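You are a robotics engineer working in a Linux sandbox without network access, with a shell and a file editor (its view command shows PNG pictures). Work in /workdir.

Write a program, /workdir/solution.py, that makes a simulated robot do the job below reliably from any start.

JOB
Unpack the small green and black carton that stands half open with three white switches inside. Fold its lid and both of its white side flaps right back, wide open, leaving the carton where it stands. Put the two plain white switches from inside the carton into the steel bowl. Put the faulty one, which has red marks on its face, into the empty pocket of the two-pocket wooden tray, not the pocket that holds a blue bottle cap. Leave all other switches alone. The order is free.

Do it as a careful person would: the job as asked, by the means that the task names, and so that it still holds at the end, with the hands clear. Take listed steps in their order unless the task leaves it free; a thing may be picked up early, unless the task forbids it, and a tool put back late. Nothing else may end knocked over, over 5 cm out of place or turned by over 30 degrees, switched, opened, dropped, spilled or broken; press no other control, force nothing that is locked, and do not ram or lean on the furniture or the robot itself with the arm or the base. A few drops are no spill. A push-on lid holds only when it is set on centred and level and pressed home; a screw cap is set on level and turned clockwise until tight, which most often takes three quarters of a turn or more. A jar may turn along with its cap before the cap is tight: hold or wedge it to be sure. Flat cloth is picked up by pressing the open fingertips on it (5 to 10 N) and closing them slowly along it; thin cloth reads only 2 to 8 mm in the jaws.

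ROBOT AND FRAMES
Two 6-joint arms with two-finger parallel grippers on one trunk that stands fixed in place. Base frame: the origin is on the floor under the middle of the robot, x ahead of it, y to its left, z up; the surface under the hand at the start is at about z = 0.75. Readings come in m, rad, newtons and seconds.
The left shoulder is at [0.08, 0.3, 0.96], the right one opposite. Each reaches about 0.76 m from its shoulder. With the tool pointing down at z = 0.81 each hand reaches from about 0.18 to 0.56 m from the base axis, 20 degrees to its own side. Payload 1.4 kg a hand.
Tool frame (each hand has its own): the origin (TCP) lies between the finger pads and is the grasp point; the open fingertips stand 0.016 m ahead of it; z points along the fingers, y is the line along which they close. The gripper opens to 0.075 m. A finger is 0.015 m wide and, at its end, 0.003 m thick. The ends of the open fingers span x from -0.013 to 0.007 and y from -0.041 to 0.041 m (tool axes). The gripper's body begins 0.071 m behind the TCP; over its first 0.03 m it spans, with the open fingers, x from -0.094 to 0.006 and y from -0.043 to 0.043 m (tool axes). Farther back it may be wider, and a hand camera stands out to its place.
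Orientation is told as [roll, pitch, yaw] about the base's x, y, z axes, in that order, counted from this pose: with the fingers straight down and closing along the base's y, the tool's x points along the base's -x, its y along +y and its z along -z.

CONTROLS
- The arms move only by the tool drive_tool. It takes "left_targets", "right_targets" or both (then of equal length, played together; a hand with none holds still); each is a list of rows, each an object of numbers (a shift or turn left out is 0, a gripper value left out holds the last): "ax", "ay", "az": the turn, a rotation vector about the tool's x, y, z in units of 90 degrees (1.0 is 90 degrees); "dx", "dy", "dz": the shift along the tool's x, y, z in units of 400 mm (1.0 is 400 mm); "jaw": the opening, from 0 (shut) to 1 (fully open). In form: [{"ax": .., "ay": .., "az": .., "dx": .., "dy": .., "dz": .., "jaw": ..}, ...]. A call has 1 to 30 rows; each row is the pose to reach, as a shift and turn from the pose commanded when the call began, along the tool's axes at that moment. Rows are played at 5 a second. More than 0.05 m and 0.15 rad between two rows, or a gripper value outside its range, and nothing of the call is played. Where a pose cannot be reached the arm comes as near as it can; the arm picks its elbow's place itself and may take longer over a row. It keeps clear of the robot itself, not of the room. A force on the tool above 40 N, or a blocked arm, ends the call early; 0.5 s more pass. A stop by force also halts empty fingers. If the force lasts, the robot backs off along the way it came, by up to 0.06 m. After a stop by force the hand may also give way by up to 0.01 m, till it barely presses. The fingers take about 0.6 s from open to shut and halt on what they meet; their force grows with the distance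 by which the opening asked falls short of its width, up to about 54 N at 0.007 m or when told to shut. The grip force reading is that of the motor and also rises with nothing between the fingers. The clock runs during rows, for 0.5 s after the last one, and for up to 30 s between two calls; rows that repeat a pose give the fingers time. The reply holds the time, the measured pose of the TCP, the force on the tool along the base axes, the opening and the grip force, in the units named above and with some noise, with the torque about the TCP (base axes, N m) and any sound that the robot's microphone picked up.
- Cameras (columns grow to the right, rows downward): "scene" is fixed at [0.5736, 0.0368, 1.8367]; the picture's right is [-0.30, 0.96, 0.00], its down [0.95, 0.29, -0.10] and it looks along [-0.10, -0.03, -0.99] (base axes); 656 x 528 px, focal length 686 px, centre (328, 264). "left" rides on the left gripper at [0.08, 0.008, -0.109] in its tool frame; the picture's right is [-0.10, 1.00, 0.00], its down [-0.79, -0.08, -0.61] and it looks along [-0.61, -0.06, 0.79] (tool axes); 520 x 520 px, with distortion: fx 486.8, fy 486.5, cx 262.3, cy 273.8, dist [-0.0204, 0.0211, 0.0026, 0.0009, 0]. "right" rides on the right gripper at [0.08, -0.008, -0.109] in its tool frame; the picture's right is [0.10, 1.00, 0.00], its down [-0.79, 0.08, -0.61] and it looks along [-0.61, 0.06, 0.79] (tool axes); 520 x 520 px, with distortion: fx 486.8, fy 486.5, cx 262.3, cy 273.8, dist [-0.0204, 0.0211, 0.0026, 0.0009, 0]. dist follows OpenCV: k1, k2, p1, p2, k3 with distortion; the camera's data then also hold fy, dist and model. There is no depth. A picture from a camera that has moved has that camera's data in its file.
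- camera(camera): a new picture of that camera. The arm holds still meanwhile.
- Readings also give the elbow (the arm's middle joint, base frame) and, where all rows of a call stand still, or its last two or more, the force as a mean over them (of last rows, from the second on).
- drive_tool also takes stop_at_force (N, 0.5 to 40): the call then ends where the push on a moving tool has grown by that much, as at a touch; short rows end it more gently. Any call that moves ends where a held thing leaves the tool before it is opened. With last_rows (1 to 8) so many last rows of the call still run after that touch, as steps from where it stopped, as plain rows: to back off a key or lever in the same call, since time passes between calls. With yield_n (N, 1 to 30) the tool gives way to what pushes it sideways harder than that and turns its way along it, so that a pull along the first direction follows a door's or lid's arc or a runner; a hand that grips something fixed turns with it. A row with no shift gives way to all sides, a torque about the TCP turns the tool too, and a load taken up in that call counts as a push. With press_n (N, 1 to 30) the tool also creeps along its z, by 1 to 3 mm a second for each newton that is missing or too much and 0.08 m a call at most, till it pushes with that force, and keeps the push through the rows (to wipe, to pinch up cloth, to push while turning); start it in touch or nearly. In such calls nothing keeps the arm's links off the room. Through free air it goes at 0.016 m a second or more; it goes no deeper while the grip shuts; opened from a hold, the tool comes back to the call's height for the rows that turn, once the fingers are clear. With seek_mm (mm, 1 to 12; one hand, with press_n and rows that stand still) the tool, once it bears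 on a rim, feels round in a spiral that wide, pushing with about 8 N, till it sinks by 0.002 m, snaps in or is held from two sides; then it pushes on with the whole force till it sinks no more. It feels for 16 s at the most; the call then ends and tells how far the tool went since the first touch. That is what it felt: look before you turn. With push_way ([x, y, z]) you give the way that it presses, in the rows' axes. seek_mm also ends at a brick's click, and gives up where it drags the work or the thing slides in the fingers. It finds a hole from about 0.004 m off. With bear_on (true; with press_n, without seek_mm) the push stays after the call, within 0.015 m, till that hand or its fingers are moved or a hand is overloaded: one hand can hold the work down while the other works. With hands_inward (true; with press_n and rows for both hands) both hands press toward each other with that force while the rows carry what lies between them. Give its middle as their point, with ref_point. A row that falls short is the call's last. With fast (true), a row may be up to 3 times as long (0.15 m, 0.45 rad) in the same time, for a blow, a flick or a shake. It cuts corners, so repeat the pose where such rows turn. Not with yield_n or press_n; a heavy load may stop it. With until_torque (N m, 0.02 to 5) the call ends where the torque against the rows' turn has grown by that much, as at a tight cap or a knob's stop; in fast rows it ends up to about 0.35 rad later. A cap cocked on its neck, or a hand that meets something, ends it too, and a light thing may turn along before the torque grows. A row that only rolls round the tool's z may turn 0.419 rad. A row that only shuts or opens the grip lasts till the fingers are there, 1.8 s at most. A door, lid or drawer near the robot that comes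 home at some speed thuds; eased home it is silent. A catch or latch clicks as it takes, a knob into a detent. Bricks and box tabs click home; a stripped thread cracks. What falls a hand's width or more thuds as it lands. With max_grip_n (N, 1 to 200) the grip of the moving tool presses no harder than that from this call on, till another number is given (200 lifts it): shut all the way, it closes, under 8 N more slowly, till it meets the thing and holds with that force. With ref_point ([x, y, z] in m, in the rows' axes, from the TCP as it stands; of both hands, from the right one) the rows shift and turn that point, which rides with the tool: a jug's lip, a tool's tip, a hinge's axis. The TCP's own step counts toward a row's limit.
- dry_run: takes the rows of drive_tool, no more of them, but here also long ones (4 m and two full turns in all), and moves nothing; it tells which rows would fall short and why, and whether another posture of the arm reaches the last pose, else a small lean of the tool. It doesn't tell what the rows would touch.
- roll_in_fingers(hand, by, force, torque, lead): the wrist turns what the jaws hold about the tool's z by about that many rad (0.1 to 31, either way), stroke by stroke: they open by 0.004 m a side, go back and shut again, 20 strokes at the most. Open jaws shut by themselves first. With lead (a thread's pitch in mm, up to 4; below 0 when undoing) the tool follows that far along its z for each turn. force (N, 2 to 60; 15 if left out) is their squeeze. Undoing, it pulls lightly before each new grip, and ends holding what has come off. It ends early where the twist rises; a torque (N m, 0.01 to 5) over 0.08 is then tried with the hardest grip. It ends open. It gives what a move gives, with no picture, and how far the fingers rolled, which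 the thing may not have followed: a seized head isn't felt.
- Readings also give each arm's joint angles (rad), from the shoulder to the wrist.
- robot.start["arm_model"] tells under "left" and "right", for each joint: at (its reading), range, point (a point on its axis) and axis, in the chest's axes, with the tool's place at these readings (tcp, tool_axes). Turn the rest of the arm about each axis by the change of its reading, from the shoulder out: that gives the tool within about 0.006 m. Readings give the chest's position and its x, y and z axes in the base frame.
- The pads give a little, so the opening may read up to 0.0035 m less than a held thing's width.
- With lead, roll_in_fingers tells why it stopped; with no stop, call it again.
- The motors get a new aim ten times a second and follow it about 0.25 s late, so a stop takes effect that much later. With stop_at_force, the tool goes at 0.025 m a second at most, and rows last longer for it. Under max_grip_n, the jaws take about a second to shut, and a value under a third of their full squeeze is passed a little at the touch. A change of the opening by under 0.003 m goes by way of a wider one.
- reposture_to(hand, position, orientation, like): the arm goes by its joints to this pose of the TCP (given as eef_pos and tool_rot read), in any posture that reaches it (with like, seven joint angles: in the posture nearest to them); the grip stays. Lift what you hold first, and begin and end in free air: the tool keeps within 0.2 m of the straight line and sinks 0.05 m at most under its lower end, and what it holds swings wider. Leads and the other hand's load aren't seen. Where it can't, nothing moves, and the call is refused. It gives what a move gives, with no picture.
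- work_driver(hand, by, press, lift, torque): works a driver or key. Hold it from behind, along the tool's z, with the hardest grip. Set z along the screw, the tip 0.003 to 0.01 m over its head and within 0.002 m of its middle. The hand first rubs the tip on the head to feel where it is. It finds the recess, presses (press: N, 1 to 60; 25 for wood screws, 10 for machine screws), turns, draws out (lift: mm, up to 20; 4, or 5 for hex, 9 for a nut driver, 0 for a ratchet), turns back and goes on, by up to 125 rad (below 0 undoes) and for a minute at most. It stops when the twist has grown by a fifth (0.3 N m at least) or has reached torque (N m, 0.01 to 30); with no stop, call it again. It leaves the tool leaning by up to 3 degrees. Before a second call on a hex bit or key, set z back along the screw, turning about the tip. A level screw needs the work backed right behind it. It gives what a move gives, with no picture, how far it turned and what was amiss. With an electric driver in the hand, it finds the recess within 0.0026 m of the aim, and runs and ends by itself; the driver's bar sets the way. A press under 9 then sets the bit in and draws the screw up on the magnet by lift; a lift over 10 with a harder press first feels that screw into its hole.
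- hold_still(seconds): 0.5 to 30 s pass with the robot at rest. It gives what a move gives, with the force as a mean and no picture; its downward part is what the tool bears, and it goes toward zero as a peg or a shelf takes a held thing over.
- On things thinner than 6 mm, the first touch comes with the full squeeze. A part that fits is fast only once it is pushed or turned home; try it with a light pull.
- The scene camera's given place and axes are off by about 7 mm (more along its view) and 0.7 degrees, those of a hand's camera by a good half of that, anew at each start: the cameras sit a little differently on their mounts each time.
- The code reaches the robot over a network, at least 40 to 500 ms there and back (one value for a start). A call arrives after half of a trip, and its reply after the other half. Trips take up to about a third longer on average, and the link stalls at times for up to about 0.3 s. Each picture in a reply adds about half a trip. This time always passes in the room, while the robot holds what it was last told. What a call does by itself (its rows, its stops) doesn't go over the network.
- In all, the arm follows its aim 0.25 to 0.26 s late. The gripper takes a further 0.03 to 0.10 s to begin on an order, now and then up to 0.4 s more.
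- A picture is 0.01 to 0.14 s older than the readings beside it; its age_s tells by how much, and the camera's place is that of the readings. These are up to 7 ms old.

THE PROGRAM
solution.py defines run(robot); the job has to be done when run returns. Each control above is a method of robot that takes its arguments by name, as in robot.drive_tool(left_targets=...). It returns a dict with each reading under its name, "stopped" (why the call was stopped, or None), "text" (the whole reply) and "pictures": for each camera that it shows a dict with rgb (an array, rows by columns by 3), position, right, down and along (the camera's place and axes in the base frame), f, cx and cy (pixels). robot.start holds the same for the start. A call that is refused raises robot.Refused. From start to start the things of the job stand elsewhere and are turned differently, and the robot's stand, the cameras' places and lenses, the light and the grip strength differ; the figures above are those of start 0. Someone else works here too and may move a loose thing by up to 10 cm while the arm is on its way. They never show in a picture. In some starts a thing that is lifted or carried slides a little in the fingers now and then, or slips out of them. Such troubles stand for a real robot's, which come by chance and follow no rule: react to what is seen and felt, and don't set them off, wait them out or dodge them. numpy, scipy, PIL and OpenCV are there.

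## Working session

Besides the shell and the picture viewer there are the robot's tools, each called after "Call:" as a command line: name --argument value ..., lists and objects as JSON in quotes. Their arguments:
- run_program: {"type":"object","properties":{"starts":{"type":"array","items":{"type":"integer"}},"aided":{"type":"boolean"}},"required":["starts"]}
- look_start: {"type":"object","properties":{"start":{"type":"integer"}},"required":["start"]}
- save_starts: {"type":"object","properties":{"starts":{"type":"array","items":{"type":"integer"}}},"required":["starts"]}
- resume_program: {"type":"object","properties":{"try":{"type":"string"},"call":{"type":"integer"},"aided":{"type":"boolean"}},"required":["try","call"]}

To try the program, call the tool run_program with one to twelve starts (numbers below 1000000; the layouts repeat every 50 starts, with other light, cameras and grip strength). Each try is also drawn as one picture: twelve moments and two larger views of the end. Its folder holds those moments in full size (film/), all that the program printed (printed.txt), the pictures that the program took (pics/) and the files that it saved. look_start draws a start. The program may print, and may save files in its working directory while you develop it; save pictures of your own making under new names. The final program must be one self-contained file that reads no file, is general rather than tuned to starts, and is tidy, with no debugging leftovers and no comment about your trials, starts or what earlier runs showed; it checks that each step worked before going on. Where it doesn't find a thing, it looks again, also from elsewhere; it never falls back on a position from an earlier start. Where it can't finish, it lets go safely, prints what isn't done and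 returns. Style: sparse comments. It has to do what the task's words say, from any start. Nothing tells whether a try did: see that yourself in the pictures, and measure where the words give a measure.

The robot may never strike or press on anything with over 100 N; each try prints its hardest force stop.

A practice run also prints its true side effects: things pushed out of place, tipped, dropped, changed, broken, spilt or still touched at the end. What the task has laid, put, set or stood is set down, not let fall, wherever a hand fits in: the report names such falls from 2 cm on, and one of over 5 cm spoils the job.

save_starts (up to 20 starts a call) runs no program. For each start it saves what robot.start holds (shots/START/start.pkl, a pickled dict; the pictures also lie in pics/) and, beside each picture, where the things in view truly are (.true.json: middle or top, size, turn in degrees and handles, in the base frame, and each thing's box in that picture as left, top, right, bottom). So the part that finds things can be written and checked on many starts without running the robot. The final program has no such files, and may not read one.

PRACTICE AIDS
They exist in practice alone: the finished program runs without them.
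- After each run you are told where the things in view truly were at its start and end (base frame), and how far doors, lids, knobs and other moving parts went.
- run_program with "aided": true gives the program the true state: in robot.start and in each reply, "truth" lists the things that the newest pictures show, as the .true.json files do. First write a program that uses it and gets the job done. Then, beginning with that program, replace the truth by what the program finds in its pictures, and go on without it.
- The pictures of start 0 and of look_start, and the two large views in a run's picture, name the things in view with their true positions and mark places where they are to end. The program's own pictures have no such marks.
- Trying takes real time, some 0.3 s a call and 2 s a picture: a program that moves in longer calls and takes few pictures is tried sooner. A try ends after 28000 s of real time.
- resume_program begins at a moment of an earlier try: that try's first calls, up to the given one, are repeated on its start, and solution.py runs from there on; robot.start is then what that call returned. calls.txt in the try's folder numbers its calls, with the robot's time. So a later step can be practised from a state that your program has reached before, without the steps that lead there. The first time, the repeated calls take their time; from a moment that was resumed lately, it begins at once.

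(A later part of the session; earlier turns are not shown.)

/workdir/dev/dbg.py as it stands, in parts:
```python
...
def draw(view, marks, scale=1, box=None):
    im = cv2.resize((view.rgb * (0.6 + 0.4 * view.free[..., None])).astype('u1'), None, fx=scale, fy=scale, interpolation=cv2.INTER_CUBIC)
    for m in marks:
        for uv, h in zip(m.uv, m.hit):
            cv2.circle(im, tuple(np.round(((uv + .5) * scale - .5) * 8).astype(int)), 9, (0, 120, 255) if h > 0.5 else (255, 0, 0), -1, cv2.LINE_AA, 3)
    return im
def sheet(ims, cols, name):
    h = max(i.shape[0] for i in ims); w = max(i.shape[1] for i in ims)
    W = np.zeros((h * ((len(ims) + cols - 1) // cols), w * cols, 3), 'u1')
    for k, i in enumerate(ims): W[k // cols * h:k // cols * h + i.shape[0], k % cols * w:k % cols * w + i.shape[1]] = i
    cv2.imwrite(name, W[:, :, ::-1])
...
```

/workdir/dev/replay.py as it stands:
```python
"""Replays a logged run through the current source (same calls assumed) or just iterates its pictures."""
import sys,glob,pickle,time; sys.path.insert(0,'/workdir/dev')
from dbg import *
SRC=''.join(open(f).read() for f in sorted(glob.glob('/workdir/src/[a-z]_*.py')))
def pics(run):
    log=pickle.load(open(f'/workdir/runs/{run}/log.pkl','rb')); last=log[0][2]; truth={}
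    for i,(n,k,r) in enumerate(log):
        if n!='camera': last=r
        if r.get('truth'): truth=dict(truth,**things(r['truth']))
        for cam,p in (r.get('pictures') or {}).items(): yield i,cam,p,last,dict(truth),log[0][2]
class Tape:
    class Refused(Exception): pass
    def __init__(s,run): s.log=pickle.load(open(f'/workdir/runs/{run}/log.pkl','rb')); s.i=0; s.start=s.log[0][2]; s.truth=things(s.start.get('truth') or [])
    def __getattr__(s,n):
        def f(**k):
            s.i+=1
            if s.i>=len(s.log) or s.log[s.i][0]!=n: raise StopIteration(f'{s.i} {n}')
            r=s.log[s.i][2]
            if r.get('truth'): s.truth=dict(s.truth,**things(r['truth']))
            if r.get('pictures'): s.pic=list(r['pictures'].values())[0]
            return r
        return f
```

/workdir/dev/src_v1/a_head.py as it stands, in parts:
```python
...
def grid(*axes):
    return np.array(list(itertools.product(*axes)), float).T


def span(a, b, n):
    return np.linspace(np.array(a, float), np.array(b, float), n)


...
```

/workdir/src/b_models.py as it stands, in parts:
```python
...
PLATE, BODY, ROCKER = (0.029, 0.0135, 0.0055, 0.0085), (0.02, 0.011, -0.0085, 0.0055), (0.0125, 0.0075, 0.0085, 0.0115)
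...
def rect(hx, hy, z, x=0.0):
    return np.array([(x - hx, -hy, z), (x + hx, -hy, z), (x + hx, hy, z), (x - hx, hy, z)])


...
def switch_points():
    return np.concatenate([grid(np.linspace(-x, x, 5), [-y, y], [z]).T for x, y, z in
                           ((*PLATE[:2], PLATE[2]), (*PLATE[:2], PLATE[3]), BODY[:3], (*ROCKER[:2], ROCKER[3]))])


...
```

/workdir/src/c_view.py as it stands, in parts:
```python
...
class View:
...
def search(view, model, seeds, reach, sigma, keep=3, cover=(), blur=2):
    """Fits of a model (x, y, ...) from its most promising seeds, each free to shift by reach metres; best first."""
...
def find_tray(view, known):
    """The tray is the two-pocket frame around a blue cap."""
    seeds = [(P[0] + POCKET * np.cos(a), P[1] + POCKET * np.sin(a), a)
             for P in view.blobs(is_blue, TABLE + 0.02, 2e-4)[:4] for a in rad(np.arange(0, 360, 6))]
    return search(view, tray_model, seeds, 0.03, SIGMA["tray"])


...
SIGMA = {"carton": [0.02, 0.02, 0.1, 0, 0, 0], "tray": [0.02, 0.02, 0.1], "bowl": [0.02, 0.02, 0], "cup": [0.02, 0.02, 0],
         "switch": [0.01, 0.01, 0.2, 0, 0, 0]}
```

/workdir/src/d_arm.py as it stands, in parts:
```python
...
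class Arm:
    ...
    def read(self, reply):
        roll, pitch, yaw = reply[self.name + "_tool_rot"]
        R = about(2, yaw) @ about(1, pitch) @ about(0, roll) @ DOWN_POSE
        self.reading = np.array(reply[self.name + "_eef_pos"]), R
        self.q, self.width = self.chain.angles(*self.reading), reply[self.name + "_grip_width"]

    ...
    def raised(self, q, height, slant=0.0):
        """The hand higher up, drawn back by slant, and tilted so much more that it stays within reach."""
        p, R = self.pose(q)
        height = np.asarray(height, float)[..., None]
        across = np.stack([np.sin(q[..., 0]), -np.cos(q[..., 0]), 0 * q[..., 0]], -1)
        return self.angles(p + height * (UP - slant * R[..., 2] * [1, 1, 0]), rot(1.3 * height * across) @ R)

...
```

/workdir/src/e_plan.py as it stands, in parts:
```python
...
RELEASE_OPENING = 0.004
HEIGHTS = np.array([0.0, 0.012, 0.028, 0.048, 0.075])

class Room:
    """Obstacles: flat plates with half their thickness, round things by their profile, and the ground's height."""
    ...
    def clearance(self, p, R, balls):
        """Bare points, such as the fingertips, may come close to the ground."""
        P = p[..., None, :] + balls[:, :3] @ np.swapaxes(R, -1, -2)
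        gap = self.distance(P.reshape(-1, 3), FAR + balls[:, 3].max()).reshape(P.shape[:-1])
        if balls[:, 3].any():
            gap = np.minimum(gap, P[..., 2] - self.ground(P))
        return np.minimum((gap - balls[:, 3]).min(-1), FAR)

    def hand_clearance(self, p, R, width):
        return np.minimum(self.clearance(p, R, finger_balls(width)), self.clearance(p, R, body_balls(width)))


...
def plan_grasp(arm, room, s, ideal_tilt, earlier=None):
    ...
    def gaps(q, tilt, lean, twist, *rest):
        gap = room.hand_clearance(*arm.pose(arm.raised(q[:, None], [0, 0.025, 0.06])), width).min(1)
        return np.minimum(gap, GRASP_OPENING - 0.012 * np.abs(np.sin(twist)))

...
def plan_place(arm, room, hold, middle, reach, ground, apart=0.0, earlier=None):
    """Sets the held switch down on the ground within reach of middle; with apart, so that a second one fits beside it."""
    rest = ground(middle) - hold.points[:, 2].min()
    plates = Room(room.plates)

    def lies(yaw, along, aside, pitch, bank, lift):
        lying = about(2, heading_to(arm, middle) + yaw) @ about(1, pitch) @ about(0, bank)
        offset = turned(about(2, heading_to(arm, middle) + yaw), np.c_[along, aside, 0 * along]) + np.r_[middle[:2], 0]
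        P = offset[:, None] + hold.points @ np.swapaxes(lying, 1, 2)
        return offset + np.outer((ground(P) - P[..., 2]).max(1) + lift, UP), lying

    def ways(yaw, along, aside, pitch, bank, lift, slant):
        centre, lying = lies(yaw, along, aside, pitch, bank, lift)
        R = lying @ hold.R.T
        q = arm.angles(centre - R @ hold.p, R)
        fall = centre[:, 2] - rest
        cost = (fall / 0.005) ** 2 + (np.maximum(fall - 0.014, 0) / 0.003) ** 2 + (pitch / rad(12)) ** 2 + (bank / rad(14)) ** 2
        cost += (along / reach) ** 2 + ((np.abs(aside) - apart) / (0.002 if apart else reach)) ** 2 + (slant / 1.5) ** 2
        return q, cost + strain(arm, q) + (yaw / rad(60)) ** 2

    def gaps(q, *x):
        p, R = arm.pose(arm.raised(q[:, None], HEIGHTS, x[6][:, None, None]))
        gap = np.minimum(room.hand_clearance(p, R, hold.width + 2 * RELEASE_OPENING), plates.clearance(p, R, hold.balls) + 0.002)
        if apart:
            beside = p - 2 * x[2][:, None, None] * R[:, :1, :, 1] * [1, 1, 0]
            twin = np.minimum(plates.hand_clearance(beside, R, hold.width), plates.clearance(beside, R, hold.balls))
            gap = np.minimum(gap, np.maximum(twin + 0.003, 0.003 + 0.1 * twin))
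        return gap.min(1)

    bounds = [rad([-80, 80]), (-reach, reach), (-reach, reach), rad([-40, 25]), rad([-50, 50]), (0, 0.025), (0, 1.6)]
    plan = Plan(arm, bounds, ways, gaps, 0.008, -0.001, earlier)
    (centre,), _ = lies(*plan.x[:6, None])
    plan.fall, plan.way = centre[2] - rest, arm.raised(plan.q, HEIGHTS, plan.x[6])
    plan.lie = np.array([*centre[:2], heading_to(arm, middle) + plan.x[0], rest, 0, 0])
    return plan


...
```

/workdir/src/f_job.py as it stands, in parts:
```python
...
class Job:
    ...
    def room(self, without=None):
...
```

```bash
cd /workdir; python3 - <<'E'
s=open('src/e_plan.py').read()
s=s.replace("HEIGHTS = np.array([0.0, 0.012, 0.028, 0.048, 0.075])","HEIGHTS = np.linspace(0, 0.08, 17)")
s=s.replace('''        gap = np.minimum(room.hand_clearance(p, R, hold.width + 2 * RELEASE_OPENING), plates.clearance(p, R, hold.balls) + 0.002)
        if apart:
            beside = p - 2 * x[2][:, None, None] * R[:, :1, :, 1] * [1, 1, 0]
            twin = np.minimum(plates.hand_clearance(beside, R, hold.width), plates.clearance(beside, R, hold.balls))
            gap = np.minimum(gap, np.maximum(twin + 0.003, 0.003 + 0.1 * twin))
        return gap.min(1)
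''','''        gap = [room.hand_clearance(p[:, ::2], R[:, ::2], hold.width + 2 * RELEASE_OPENING),
               plates.clearance(p, R, hold.balls) + 0.002,
               rounds.clearance(p, R, hold.balls) + np.maximum(0.008 - 0.3 * HEIGHTS, 0)]
        if apart:
            p, R = p[:, ::4] - 2 * x[2][:, None, None] * R[:, :1, :, 1] * [1, 1, 0], R[:, ::4]
            twin = np.minimum(plates.hand_clearance(p, R, hold.width), plates.clearance(p, R, hold.balls))
            gap.append(np.maximum(twin, 0.1 * twin) + 0.003)
        return np.concatenate(gap, 1).min(1)
''')
s=s.replace("    plates = Room(room.plates)\n","    plates, rounds = Room(room.plates), Room([], room.rounds)\n")
s=s.replace("(0, 0.025), (0, 1.6)]","(0, 0.025), (0, 1.2)]").replace("(slant / 1.5) ** 2","slant ** 2")
s=s.replace("arm.raised(q[:, None], [0, 0.025, 0.06])","arm.raised(q[:, None], HEIGHTS[::4])")
open('src/e_plan.py','w').write(s)
s=open('src/b_models.py').read()
s=s.replace('''    return np.concatenate([grid(np.linspace(-x, x, 5), [-y, y], [z]).T for x, y, z in
                           ((*PLATE[:2], PLATE[2]), (*PLATE[:2], PLATE[3]), BODY[:3], (*ROCKER[:2], ROCKER[3]))])
''','''    rims = [rect(*PLATE[:2], 0.007), rect(*BODY[:3]), rect(*ROCKER[:2], ROCKER[3])]
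    return np.concatenate([span(rim[i - 1], rim[i], n + 1)[1:] for rim in rims for i, n in enumerate([3, 5, 3, 5])])
''')
open('src/b_models.py','w').write(s)
E
export OMP_NUM_THREADS=1; (python3 dev/t6.py b 8 23 6 29 3 0 > /tmp/o1 & python3 dev/t6.py b 21 39 13 9 28 > /tmp/o2; wait); cat /tmp/o1 /tmp/o2
cat > /tmp/a.py <<'E'
import sys; sys.path.insert(0,'dev')
from replay import *
exec(SRC)
ims=[]
for r in ['015_start106','015_start121','015_start57','015_start139']:
    for i,cam,p,last,T,st in pics(r):
        if cam=='scene' and i>15:
            v=View(p); f=find_tray(v,{})[0]; c=search(v,carton_model,[T['carton']],.02,SIGMA['carton'])[0]; print(r,i,f.score,c.score)
            im=draw(v,[f.marks,c.marks],3); u,w=((f.marks.uv.mean(0)+c.marks.uv.mean(0))/2*3).astype(int); ims.append(im[max(w-330,0):w+330,max(u-400,0):u+400]); break
sheet(ims,2,'view/a.png')
E
python3 /tmp/a.py
```

```text
8 [ 0.63 -0.02] b[0.15 0.23] | l c15 g5.6 t60 e25 ypb[-1, -13, 7] [-12, 18] s0.4 f14 | l c16 g5.4 t61 e26 ypb[-1, -11, -3] [-12, -10] s0.0 f16 | 1s
23 [ 0.62 -0.02] b[0.14 0.2 ] | l c6 g6.4 t57 e31 ypb[5, -11, -9] [-4, -18] s0.2 f9 | l c7 g6.0 t59 e31 ypb[-4, -9, 7] [-5, 22] s0.4 f10 | 1s
6 [0.61 0.03] b[0.14 0.21] | l c4 g6.6 t56 e31 ypb[3, -10, -10] [-2, -19] s0.4 f7 | l c6 g6.1 t56 e32 ypb[-5, -10, 11] [-1, 22] s0.6 f8 | 1s
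29 [ 0.61 -0.07] b[0.12 0.3 ] | l c2 g6.9 t52 e34 ypb[2, -1, 9] [-5, 18] s0.4 f4 | relay | l c6 g5.4 t51 e35 ypb[12, -2, -12] [-4, -22] s0.6 f7 | 1s
3 [ 0.63 -0.07] b[0.03 0.24] | relay | l c2 g6.7 t38 e36 ypb[-18, -3, -8] [1, -18] s0.1 f4 | relay | l c5 g5.2 t38 e37 ypb[2, -4, -2] [10, 19] s0.4 f7 | 2s
0 [0.51 0.02] b[0.12 0.27] | l c1 g6.9 t26 e34 ypb[0, 0, -7] [0, -18] s0.0 f4 | l c4 g5.9 t27 e39 ypb[32, -2, -5] [9, 18] s0.0 f6 | 1s
21 [0.51 0.03] b[0.01 0.2 ] | l c3 g6.7 t26 e74 ypb[-69, -1, 7] [0, 18] s0.4 f3 | l c5 g5.5 t27 e78 ypb[-48, -2, -6] [-10, -20] s0.7 f7 | 1s
39 [0.58 0.03] b[0.02 0.2 ] | l c3 g7.1 t31 e46 ypb[-63, -4, 8] [-5, 18] s0.6 f4 | l c5 g5.3 t38 e53 ypb[-47, -3, -8] [-7, -21] s0.7 f6 | 1s
13 [ 0.54 -0.02] b[0.01 0.2 ] | l c2 g6.6 t27 e54 ypb[-48, -2, -9] [-4, -18] s0.3 f3 | l c4 g6.0 t33 e72 ypb[-21, 1, -2] [9, 19] s0.4 f7 | 1s
9 [ 0.56 -0.02] b[0.1  0.18] | l c3 g6.9 t38 e33 ypb[3, -6, -9] [12, -18] s0.3 f5 | l c5 g5.9 t34 e35 ypb[-4, 5, 1] [-7, 21] s0.2 f8 | 1s
28 [ 0.6  -0.02] b[0.07 0.19] | l c3 g7.4 t46 e34 ypb[-53, -7, 13] [-2, 19] s0.7 f5 | l c5 g5.3 t48 e32 ypb[-42, -2, -8] [-5, -22] s0.7 f5 | 1s
015_start106 18 0.48867315 0.68173194
015_start121 25 0.69325155 0.87901235
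015_start57 25 0.53891 0.5636502
015_start139 26 0.6168224 0.71069413
```

View /workdir/view/a.png

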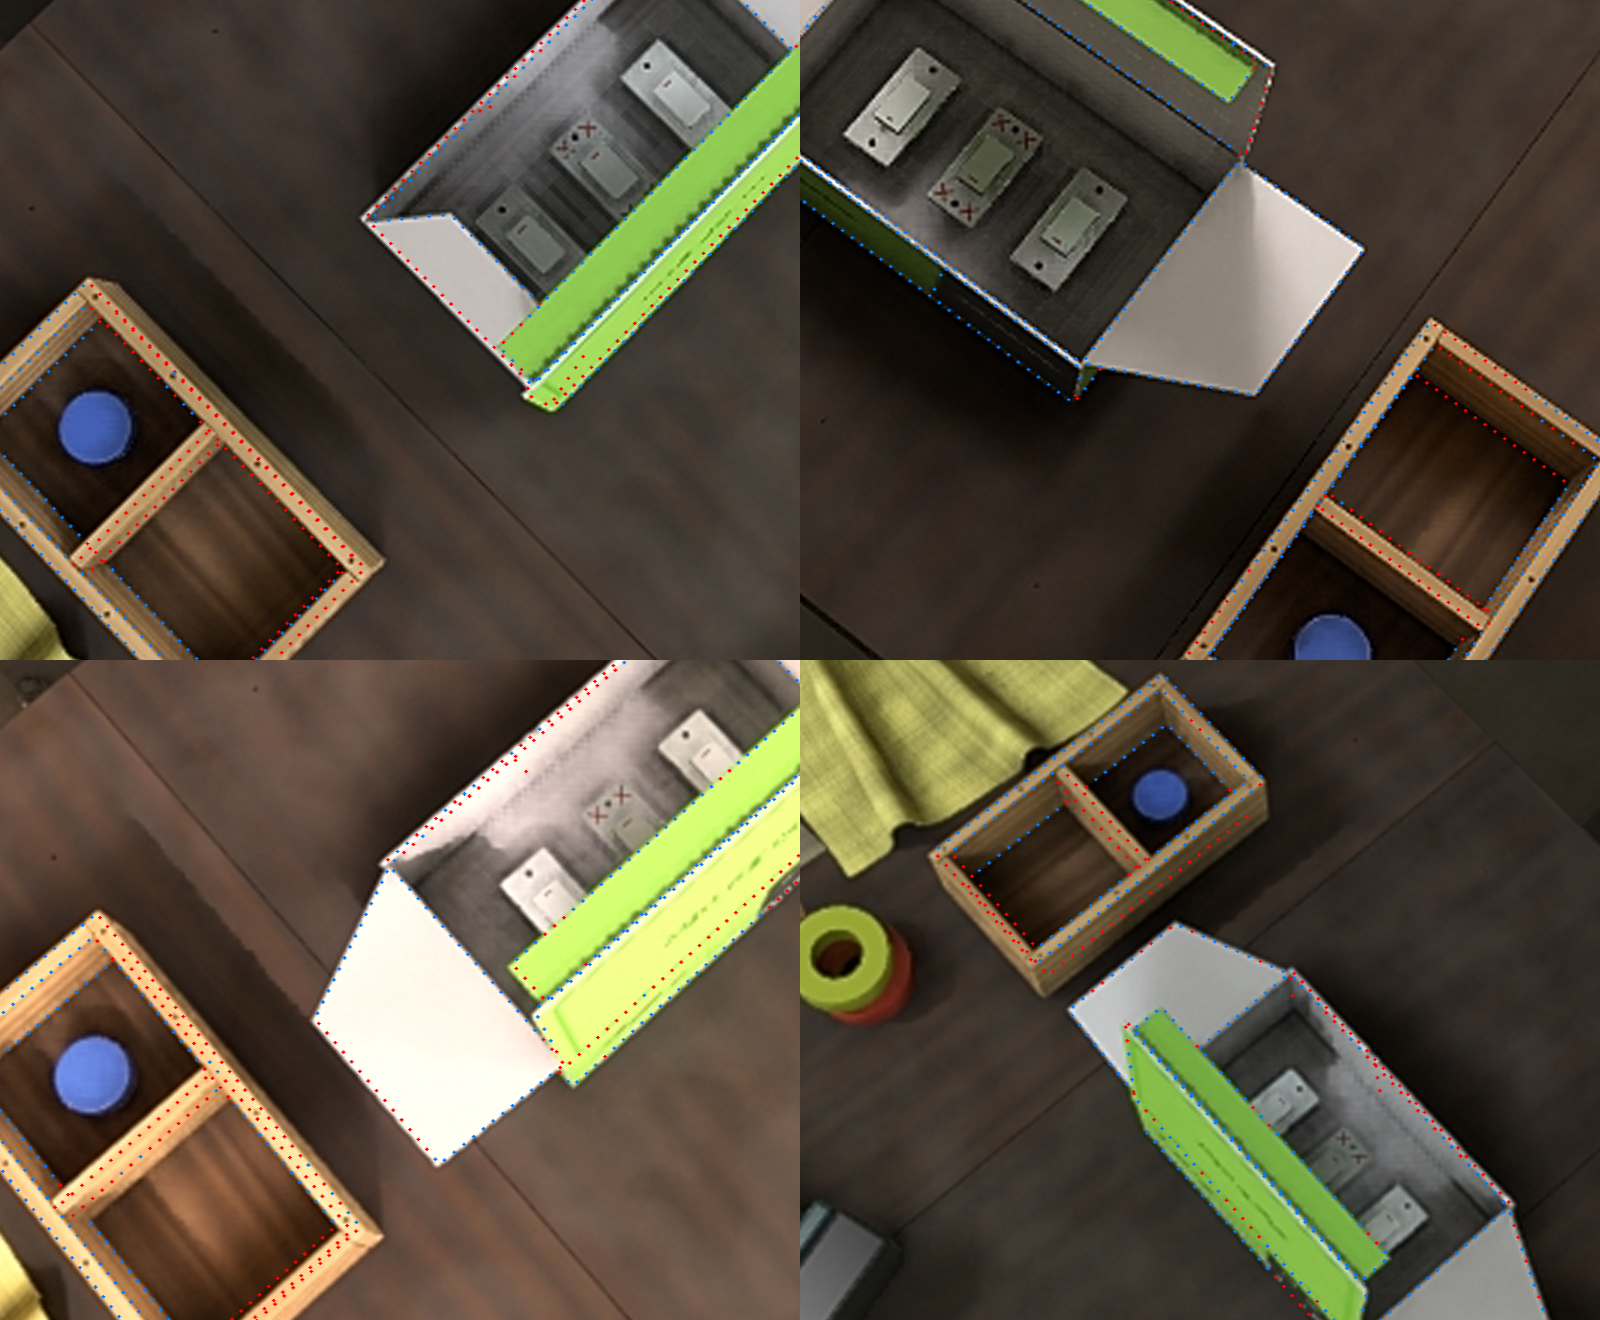

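```bash
cd /workdir; wc -l src/*.py; cat src/a_head.py src/b_models.py
```

```text
   66 src/a_head.py
  133 src/b_models.py
  305 src/c_view.py
  151 src/d_arm.py
  225 src/e_plan.py
  364 src/f_job.py
 1244 total
"""Opens the carton wide, then sorts its switches into the steel bowl and the wooden tray."""
import itertools

import cv2
import numpy as np
from scipy.spatial.transform import Rotation

TABLE = 0.75
UP = np.array([0.0, 0.0, 1.0])
DOWN_POSE = np.diag([-1.0, 1.0, -1.0])
JAW = 0.075
rad = np.radians


class Retry(Exception):
    """A step didn't work out; the robot looks again and decides anew."""


def rot(v):
    v = np.asarray(v, float)
    return Rotation.from_rotvec(v.reshape(-1, 3)).as_matrix().reshape(v.shape + (3,))


def rvec(R):
    return Rotation.from_matrix(R).as_rotvec()


def about(axis, angle):
    return rot(np.multiply.outer(angle, np.eye(3)[axis]))


def facing(heading, tilt, roll=0.0):
    return about(2, heading) @ about(1, -tilt) @ DOWN_POSE @ about(2, roll)


def turned(R, v):
    return (R @ np.asarray(v)[..., None])[..., 0]


def square(M):
    u, _, v = np.linalg.svd(np.array(M, float))
    return u @ v


def grid(*axes):
    return np.array(list(itertools.product(*axes)), float).T


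def span(a, b, n):
    return np.linspace(np.array(a, float), np.array(b, float), n)


def frame(s):
    return np.array([s[0], s[1], TABLE]), about(2, s[2])


def world(s, P):
    t, R = frame(s)
    return np.asarray(P) @ R.T + t


def local(s, P):
    t, R = frame(s)
    return (np.asarray(P) - t) @ R


# ---------------------------------------------------------------- shapes

LID, LEFT_FLAP, RIGHT_FLAP = 3, 4, 5
LEAF_NAME = {LID: "lid", LEFT_FLAP: "left flap", RIGHT_FLAP: "right flap"}
LEAF_OPEN = {LID: rad(170), LEFT_FLAP: rad(175), RIGHT_FLAP: rad(175)}
HALF_OPEN = rad([86, 65, 65])
BOWL_WALL = [(0.0, 0.007), (0.039, 0.007), (0.047, 0.021), (0.0585, 0.046)]
CUP_WALL = [(0.03, 0.0), (0.032, 0.075), (0.0, 0.075)]
POCKET = 0.044
# Half length, half width, bottom and top of a switch's parts.
PLATE, BODY, ROCKER = (0.029, 0.0135, 0.0055, 0.0085), (0.02, 0.011, -0.0085, 0.0055), (0.0125, 0.0075, 0.0085, 0.0115)


def line(a, b, bright=(0, 0, 0)):
    """An edge, with the direction in which its brighter side lies (zero if unknown)."""
    return [np.array([a, b, bright], float)]


def outline(points, bright=0):
    mid = np.mean(points, axis=0)
    return [np.array([points[i - 1], points[i], bright * (mid - points[i])]) for i in range(len(points))]


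def rect(hx, hy, z, x=0.0):
    return np.array([(x - hx, -hy, z), (x + hx, -hy, z), (x + hx, hy, z), (x - hx, hy, z)])


def ring(r, z, n=32):
    a = np.arange(n) * 2 * np.pi / n
    return np.c_[r * np.cos(a), r * np.sin(a), np.full(n, z)]


def walls(hx, hy, top, x=0.0):
    lo, hi = rect(hx, hy, 0, x), rect(hx, hy, top, x)
    return [np.array([lo[i - 1], lo[i], hi[i], hi[i - 1]]) for i in range(4)]


def placed(t, R, edges, faces=()):
    edges = np.array(edges) @ R.T
    edges[:, :2] += t
    return edges, [f @ R.T + t for f in faces]


def leaf_point(leaf, angle, r, along, inward=0.0):
    """A point of the lid or a flap in the carton's frame, r from its hinge."""
    out = -r * np.cos(angle) - inward * np.sin(angle)
    up = r * np.sin(angle) - inward * np.cos(angle)
    out, up, along = np.broadcast_arrays(out, up, along)
    if leaf == LID:
        return np.stack([0.062 + out, along, 0.066 + up], -1)
    return np.stack([along, (0.099 + out) * (1 if leaf == LEFT_FLAP else -1), 0.063 + up], -1)


def leaf_faces(leaf, angle):
    if leaf == LID:
        wide, far = np.array([-1, -1, 1, 1]), np.array([0, 1, 1, 0])
        return [leaf_point(leaf, angle, 0.124 * far, 0.0996 * wide, 0.0004 + 0.0008 * far),
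                leaf_point(leaf, angle, 0.12, 0.0937 * wide, 0.001 + 0.021 * far)]
    return [leaf_point(leaf, angle, np.array([-0.0005, 0.0688, 0.0688, -0.0005]), np.array([-0.06, -0.028, 0.0567, 0.06]))]


def carton_model(s):
    """s holds x, y, yaw and the angles of the leaves; the lid is hinged towards +x."""
    leaves = [f for leaf in LEAF_NAME for f in leaf_faces(leaf, s[leaf])]
    edges = line((-0.0626, -0.1, 0.0638), (-0.0626, 0.1, 0.0638), (1, 0, 0))
    edges += line((-0.0603, -0.098, 0.0638), (-0.0603, 0.098, 0.0638), (-1, 0, 0))
    edges += line((-0.0626, -0.0238, 0.064), (-0.0626, -0.0159, 0.002), (0, 1, 0))
    edges += outline(rect(0.0625, 0.1, 0.0))
    for corner in rect(0.0625, 0.1, 0.0)[[0, 3]]:
        edges += line(corner, corner + 0.063 * UP)
    for face in leaves:
        edges += outline(face)
    return placed(*frame(s), edges, leaves + walls(0.0615, 0.099, 0.064) + [rect(0.0625, 0.1, 0.003)])


def tray_model(s):
    """The empty pocket lies towards +x."""
    edges = outline(rect(0.0936, 0.0505, 0.0542), 1) + outline(rect(0.086, 0.043, 0.0542), -1)
    edges += outline(rect(0.0856, 0.043, 0.0056), -1)
    for x in (-0.0038, 0.0038):
        edges += line((x, -0.043, 0.047), (x, 0.043, 0.047), (-x, 0, 0))
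    return placed(*frame(s), edges, walls(0.087, 0.0435, 0.053) + walls(0, 0.043, 0.047)[:1])


def bowl_model(s):
    return placed(*frame(s), outline(ring(0.06, 0.046), 1))


def cup_model(s):
    return placed(*frame(s), outline(ring(0.032, 0.075, 20), 1))


def switch_frame(s):
    """s holds x, y, yaw, z, pitch and bank."""
    return np.array([s[0], s[1], s[3]]), about(2, s[2]) @ about(1, s[4]) @ about(0, s[5])


def switch_model(s):
    return placed(*switch_frame(s), outline(rect(*PLATE[:2], PLATE[3]), 1) + outline(rect(*ROCKER[:2], ROCKER[3]), 1))


def switch_points():
    rims = [rect(*PLATE[:2], 0.007), rect(*BODY[:3]), rect(*ROCKER[:2], ROCKER[3])]
    return np.concatenate([span(rim[i - 1], rim[i], n + 1)[1:] for rim in rims for i, n in enumerate([3, 5, 3, 5])])


def finger_model(width):
    edges = []
    for s in (1, -1):
        back = [(0.0064, s * (width / 2 + t), z) for t, z in ((0.0028, 0.0155), (0.0074, -0.0108), (0.0229, -0.0475))]
        edges += line(back[0], back[1], (0, s, 0)) + line(back[1], back[2], (0, s, 0))
        edges += line((-0.006, s * width / 2, 0.0155), (-0.029, s * width / 2, -0.0195))
    return np.array(edges), []


def finger_balls(width):
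    z = np.linspace(0.016, -0.056, 16)
    thick = np.interp(-z, [-0.016, 0.011, 0.048, 0.056], [0.003, 0.0075, 0.023, 0.028])
    back = np.interp(-z, [-0.016, 0.02, 0.038, 0.056], [-0.005, -0.029, -0.05, -0.09])
    return np.concatenate([np.c_[x + 0 * z, s * (width / 2 + t + 0 * z), z, 0 * z] for s in (1, -1)
                           for x, t in ((0.007, 0), (0.007, thick), (back, thick / 2), (back / 2, thick))])


def body_balls(width):
    """The gripper's body, the wrist and the camera on its rod, as x, y, z, radius in the tool's frame."""
    half = max(width / 2 + 0.02, 0.036)
    balls = [(x, y, z, 0.009) for x in np.linspace(-0.086, -0.002, 6) for y in np.linspace(-half, half, 6)
             for z in (-0.066, -0.082)]
    balls += [(-0.044, 0, z, 0.031) for z in (-0.11, -0.135, -0.16, -0.19)] + [(-0.044, 0, -0.24, 0.045)]
    balls += [(x, 0, -0.122, 0.01) for x in np.linspace(-0.005, 0.07, 7)] + [(0.088, 0, -0.12, 0.024)]
    return np.array(balls)
```

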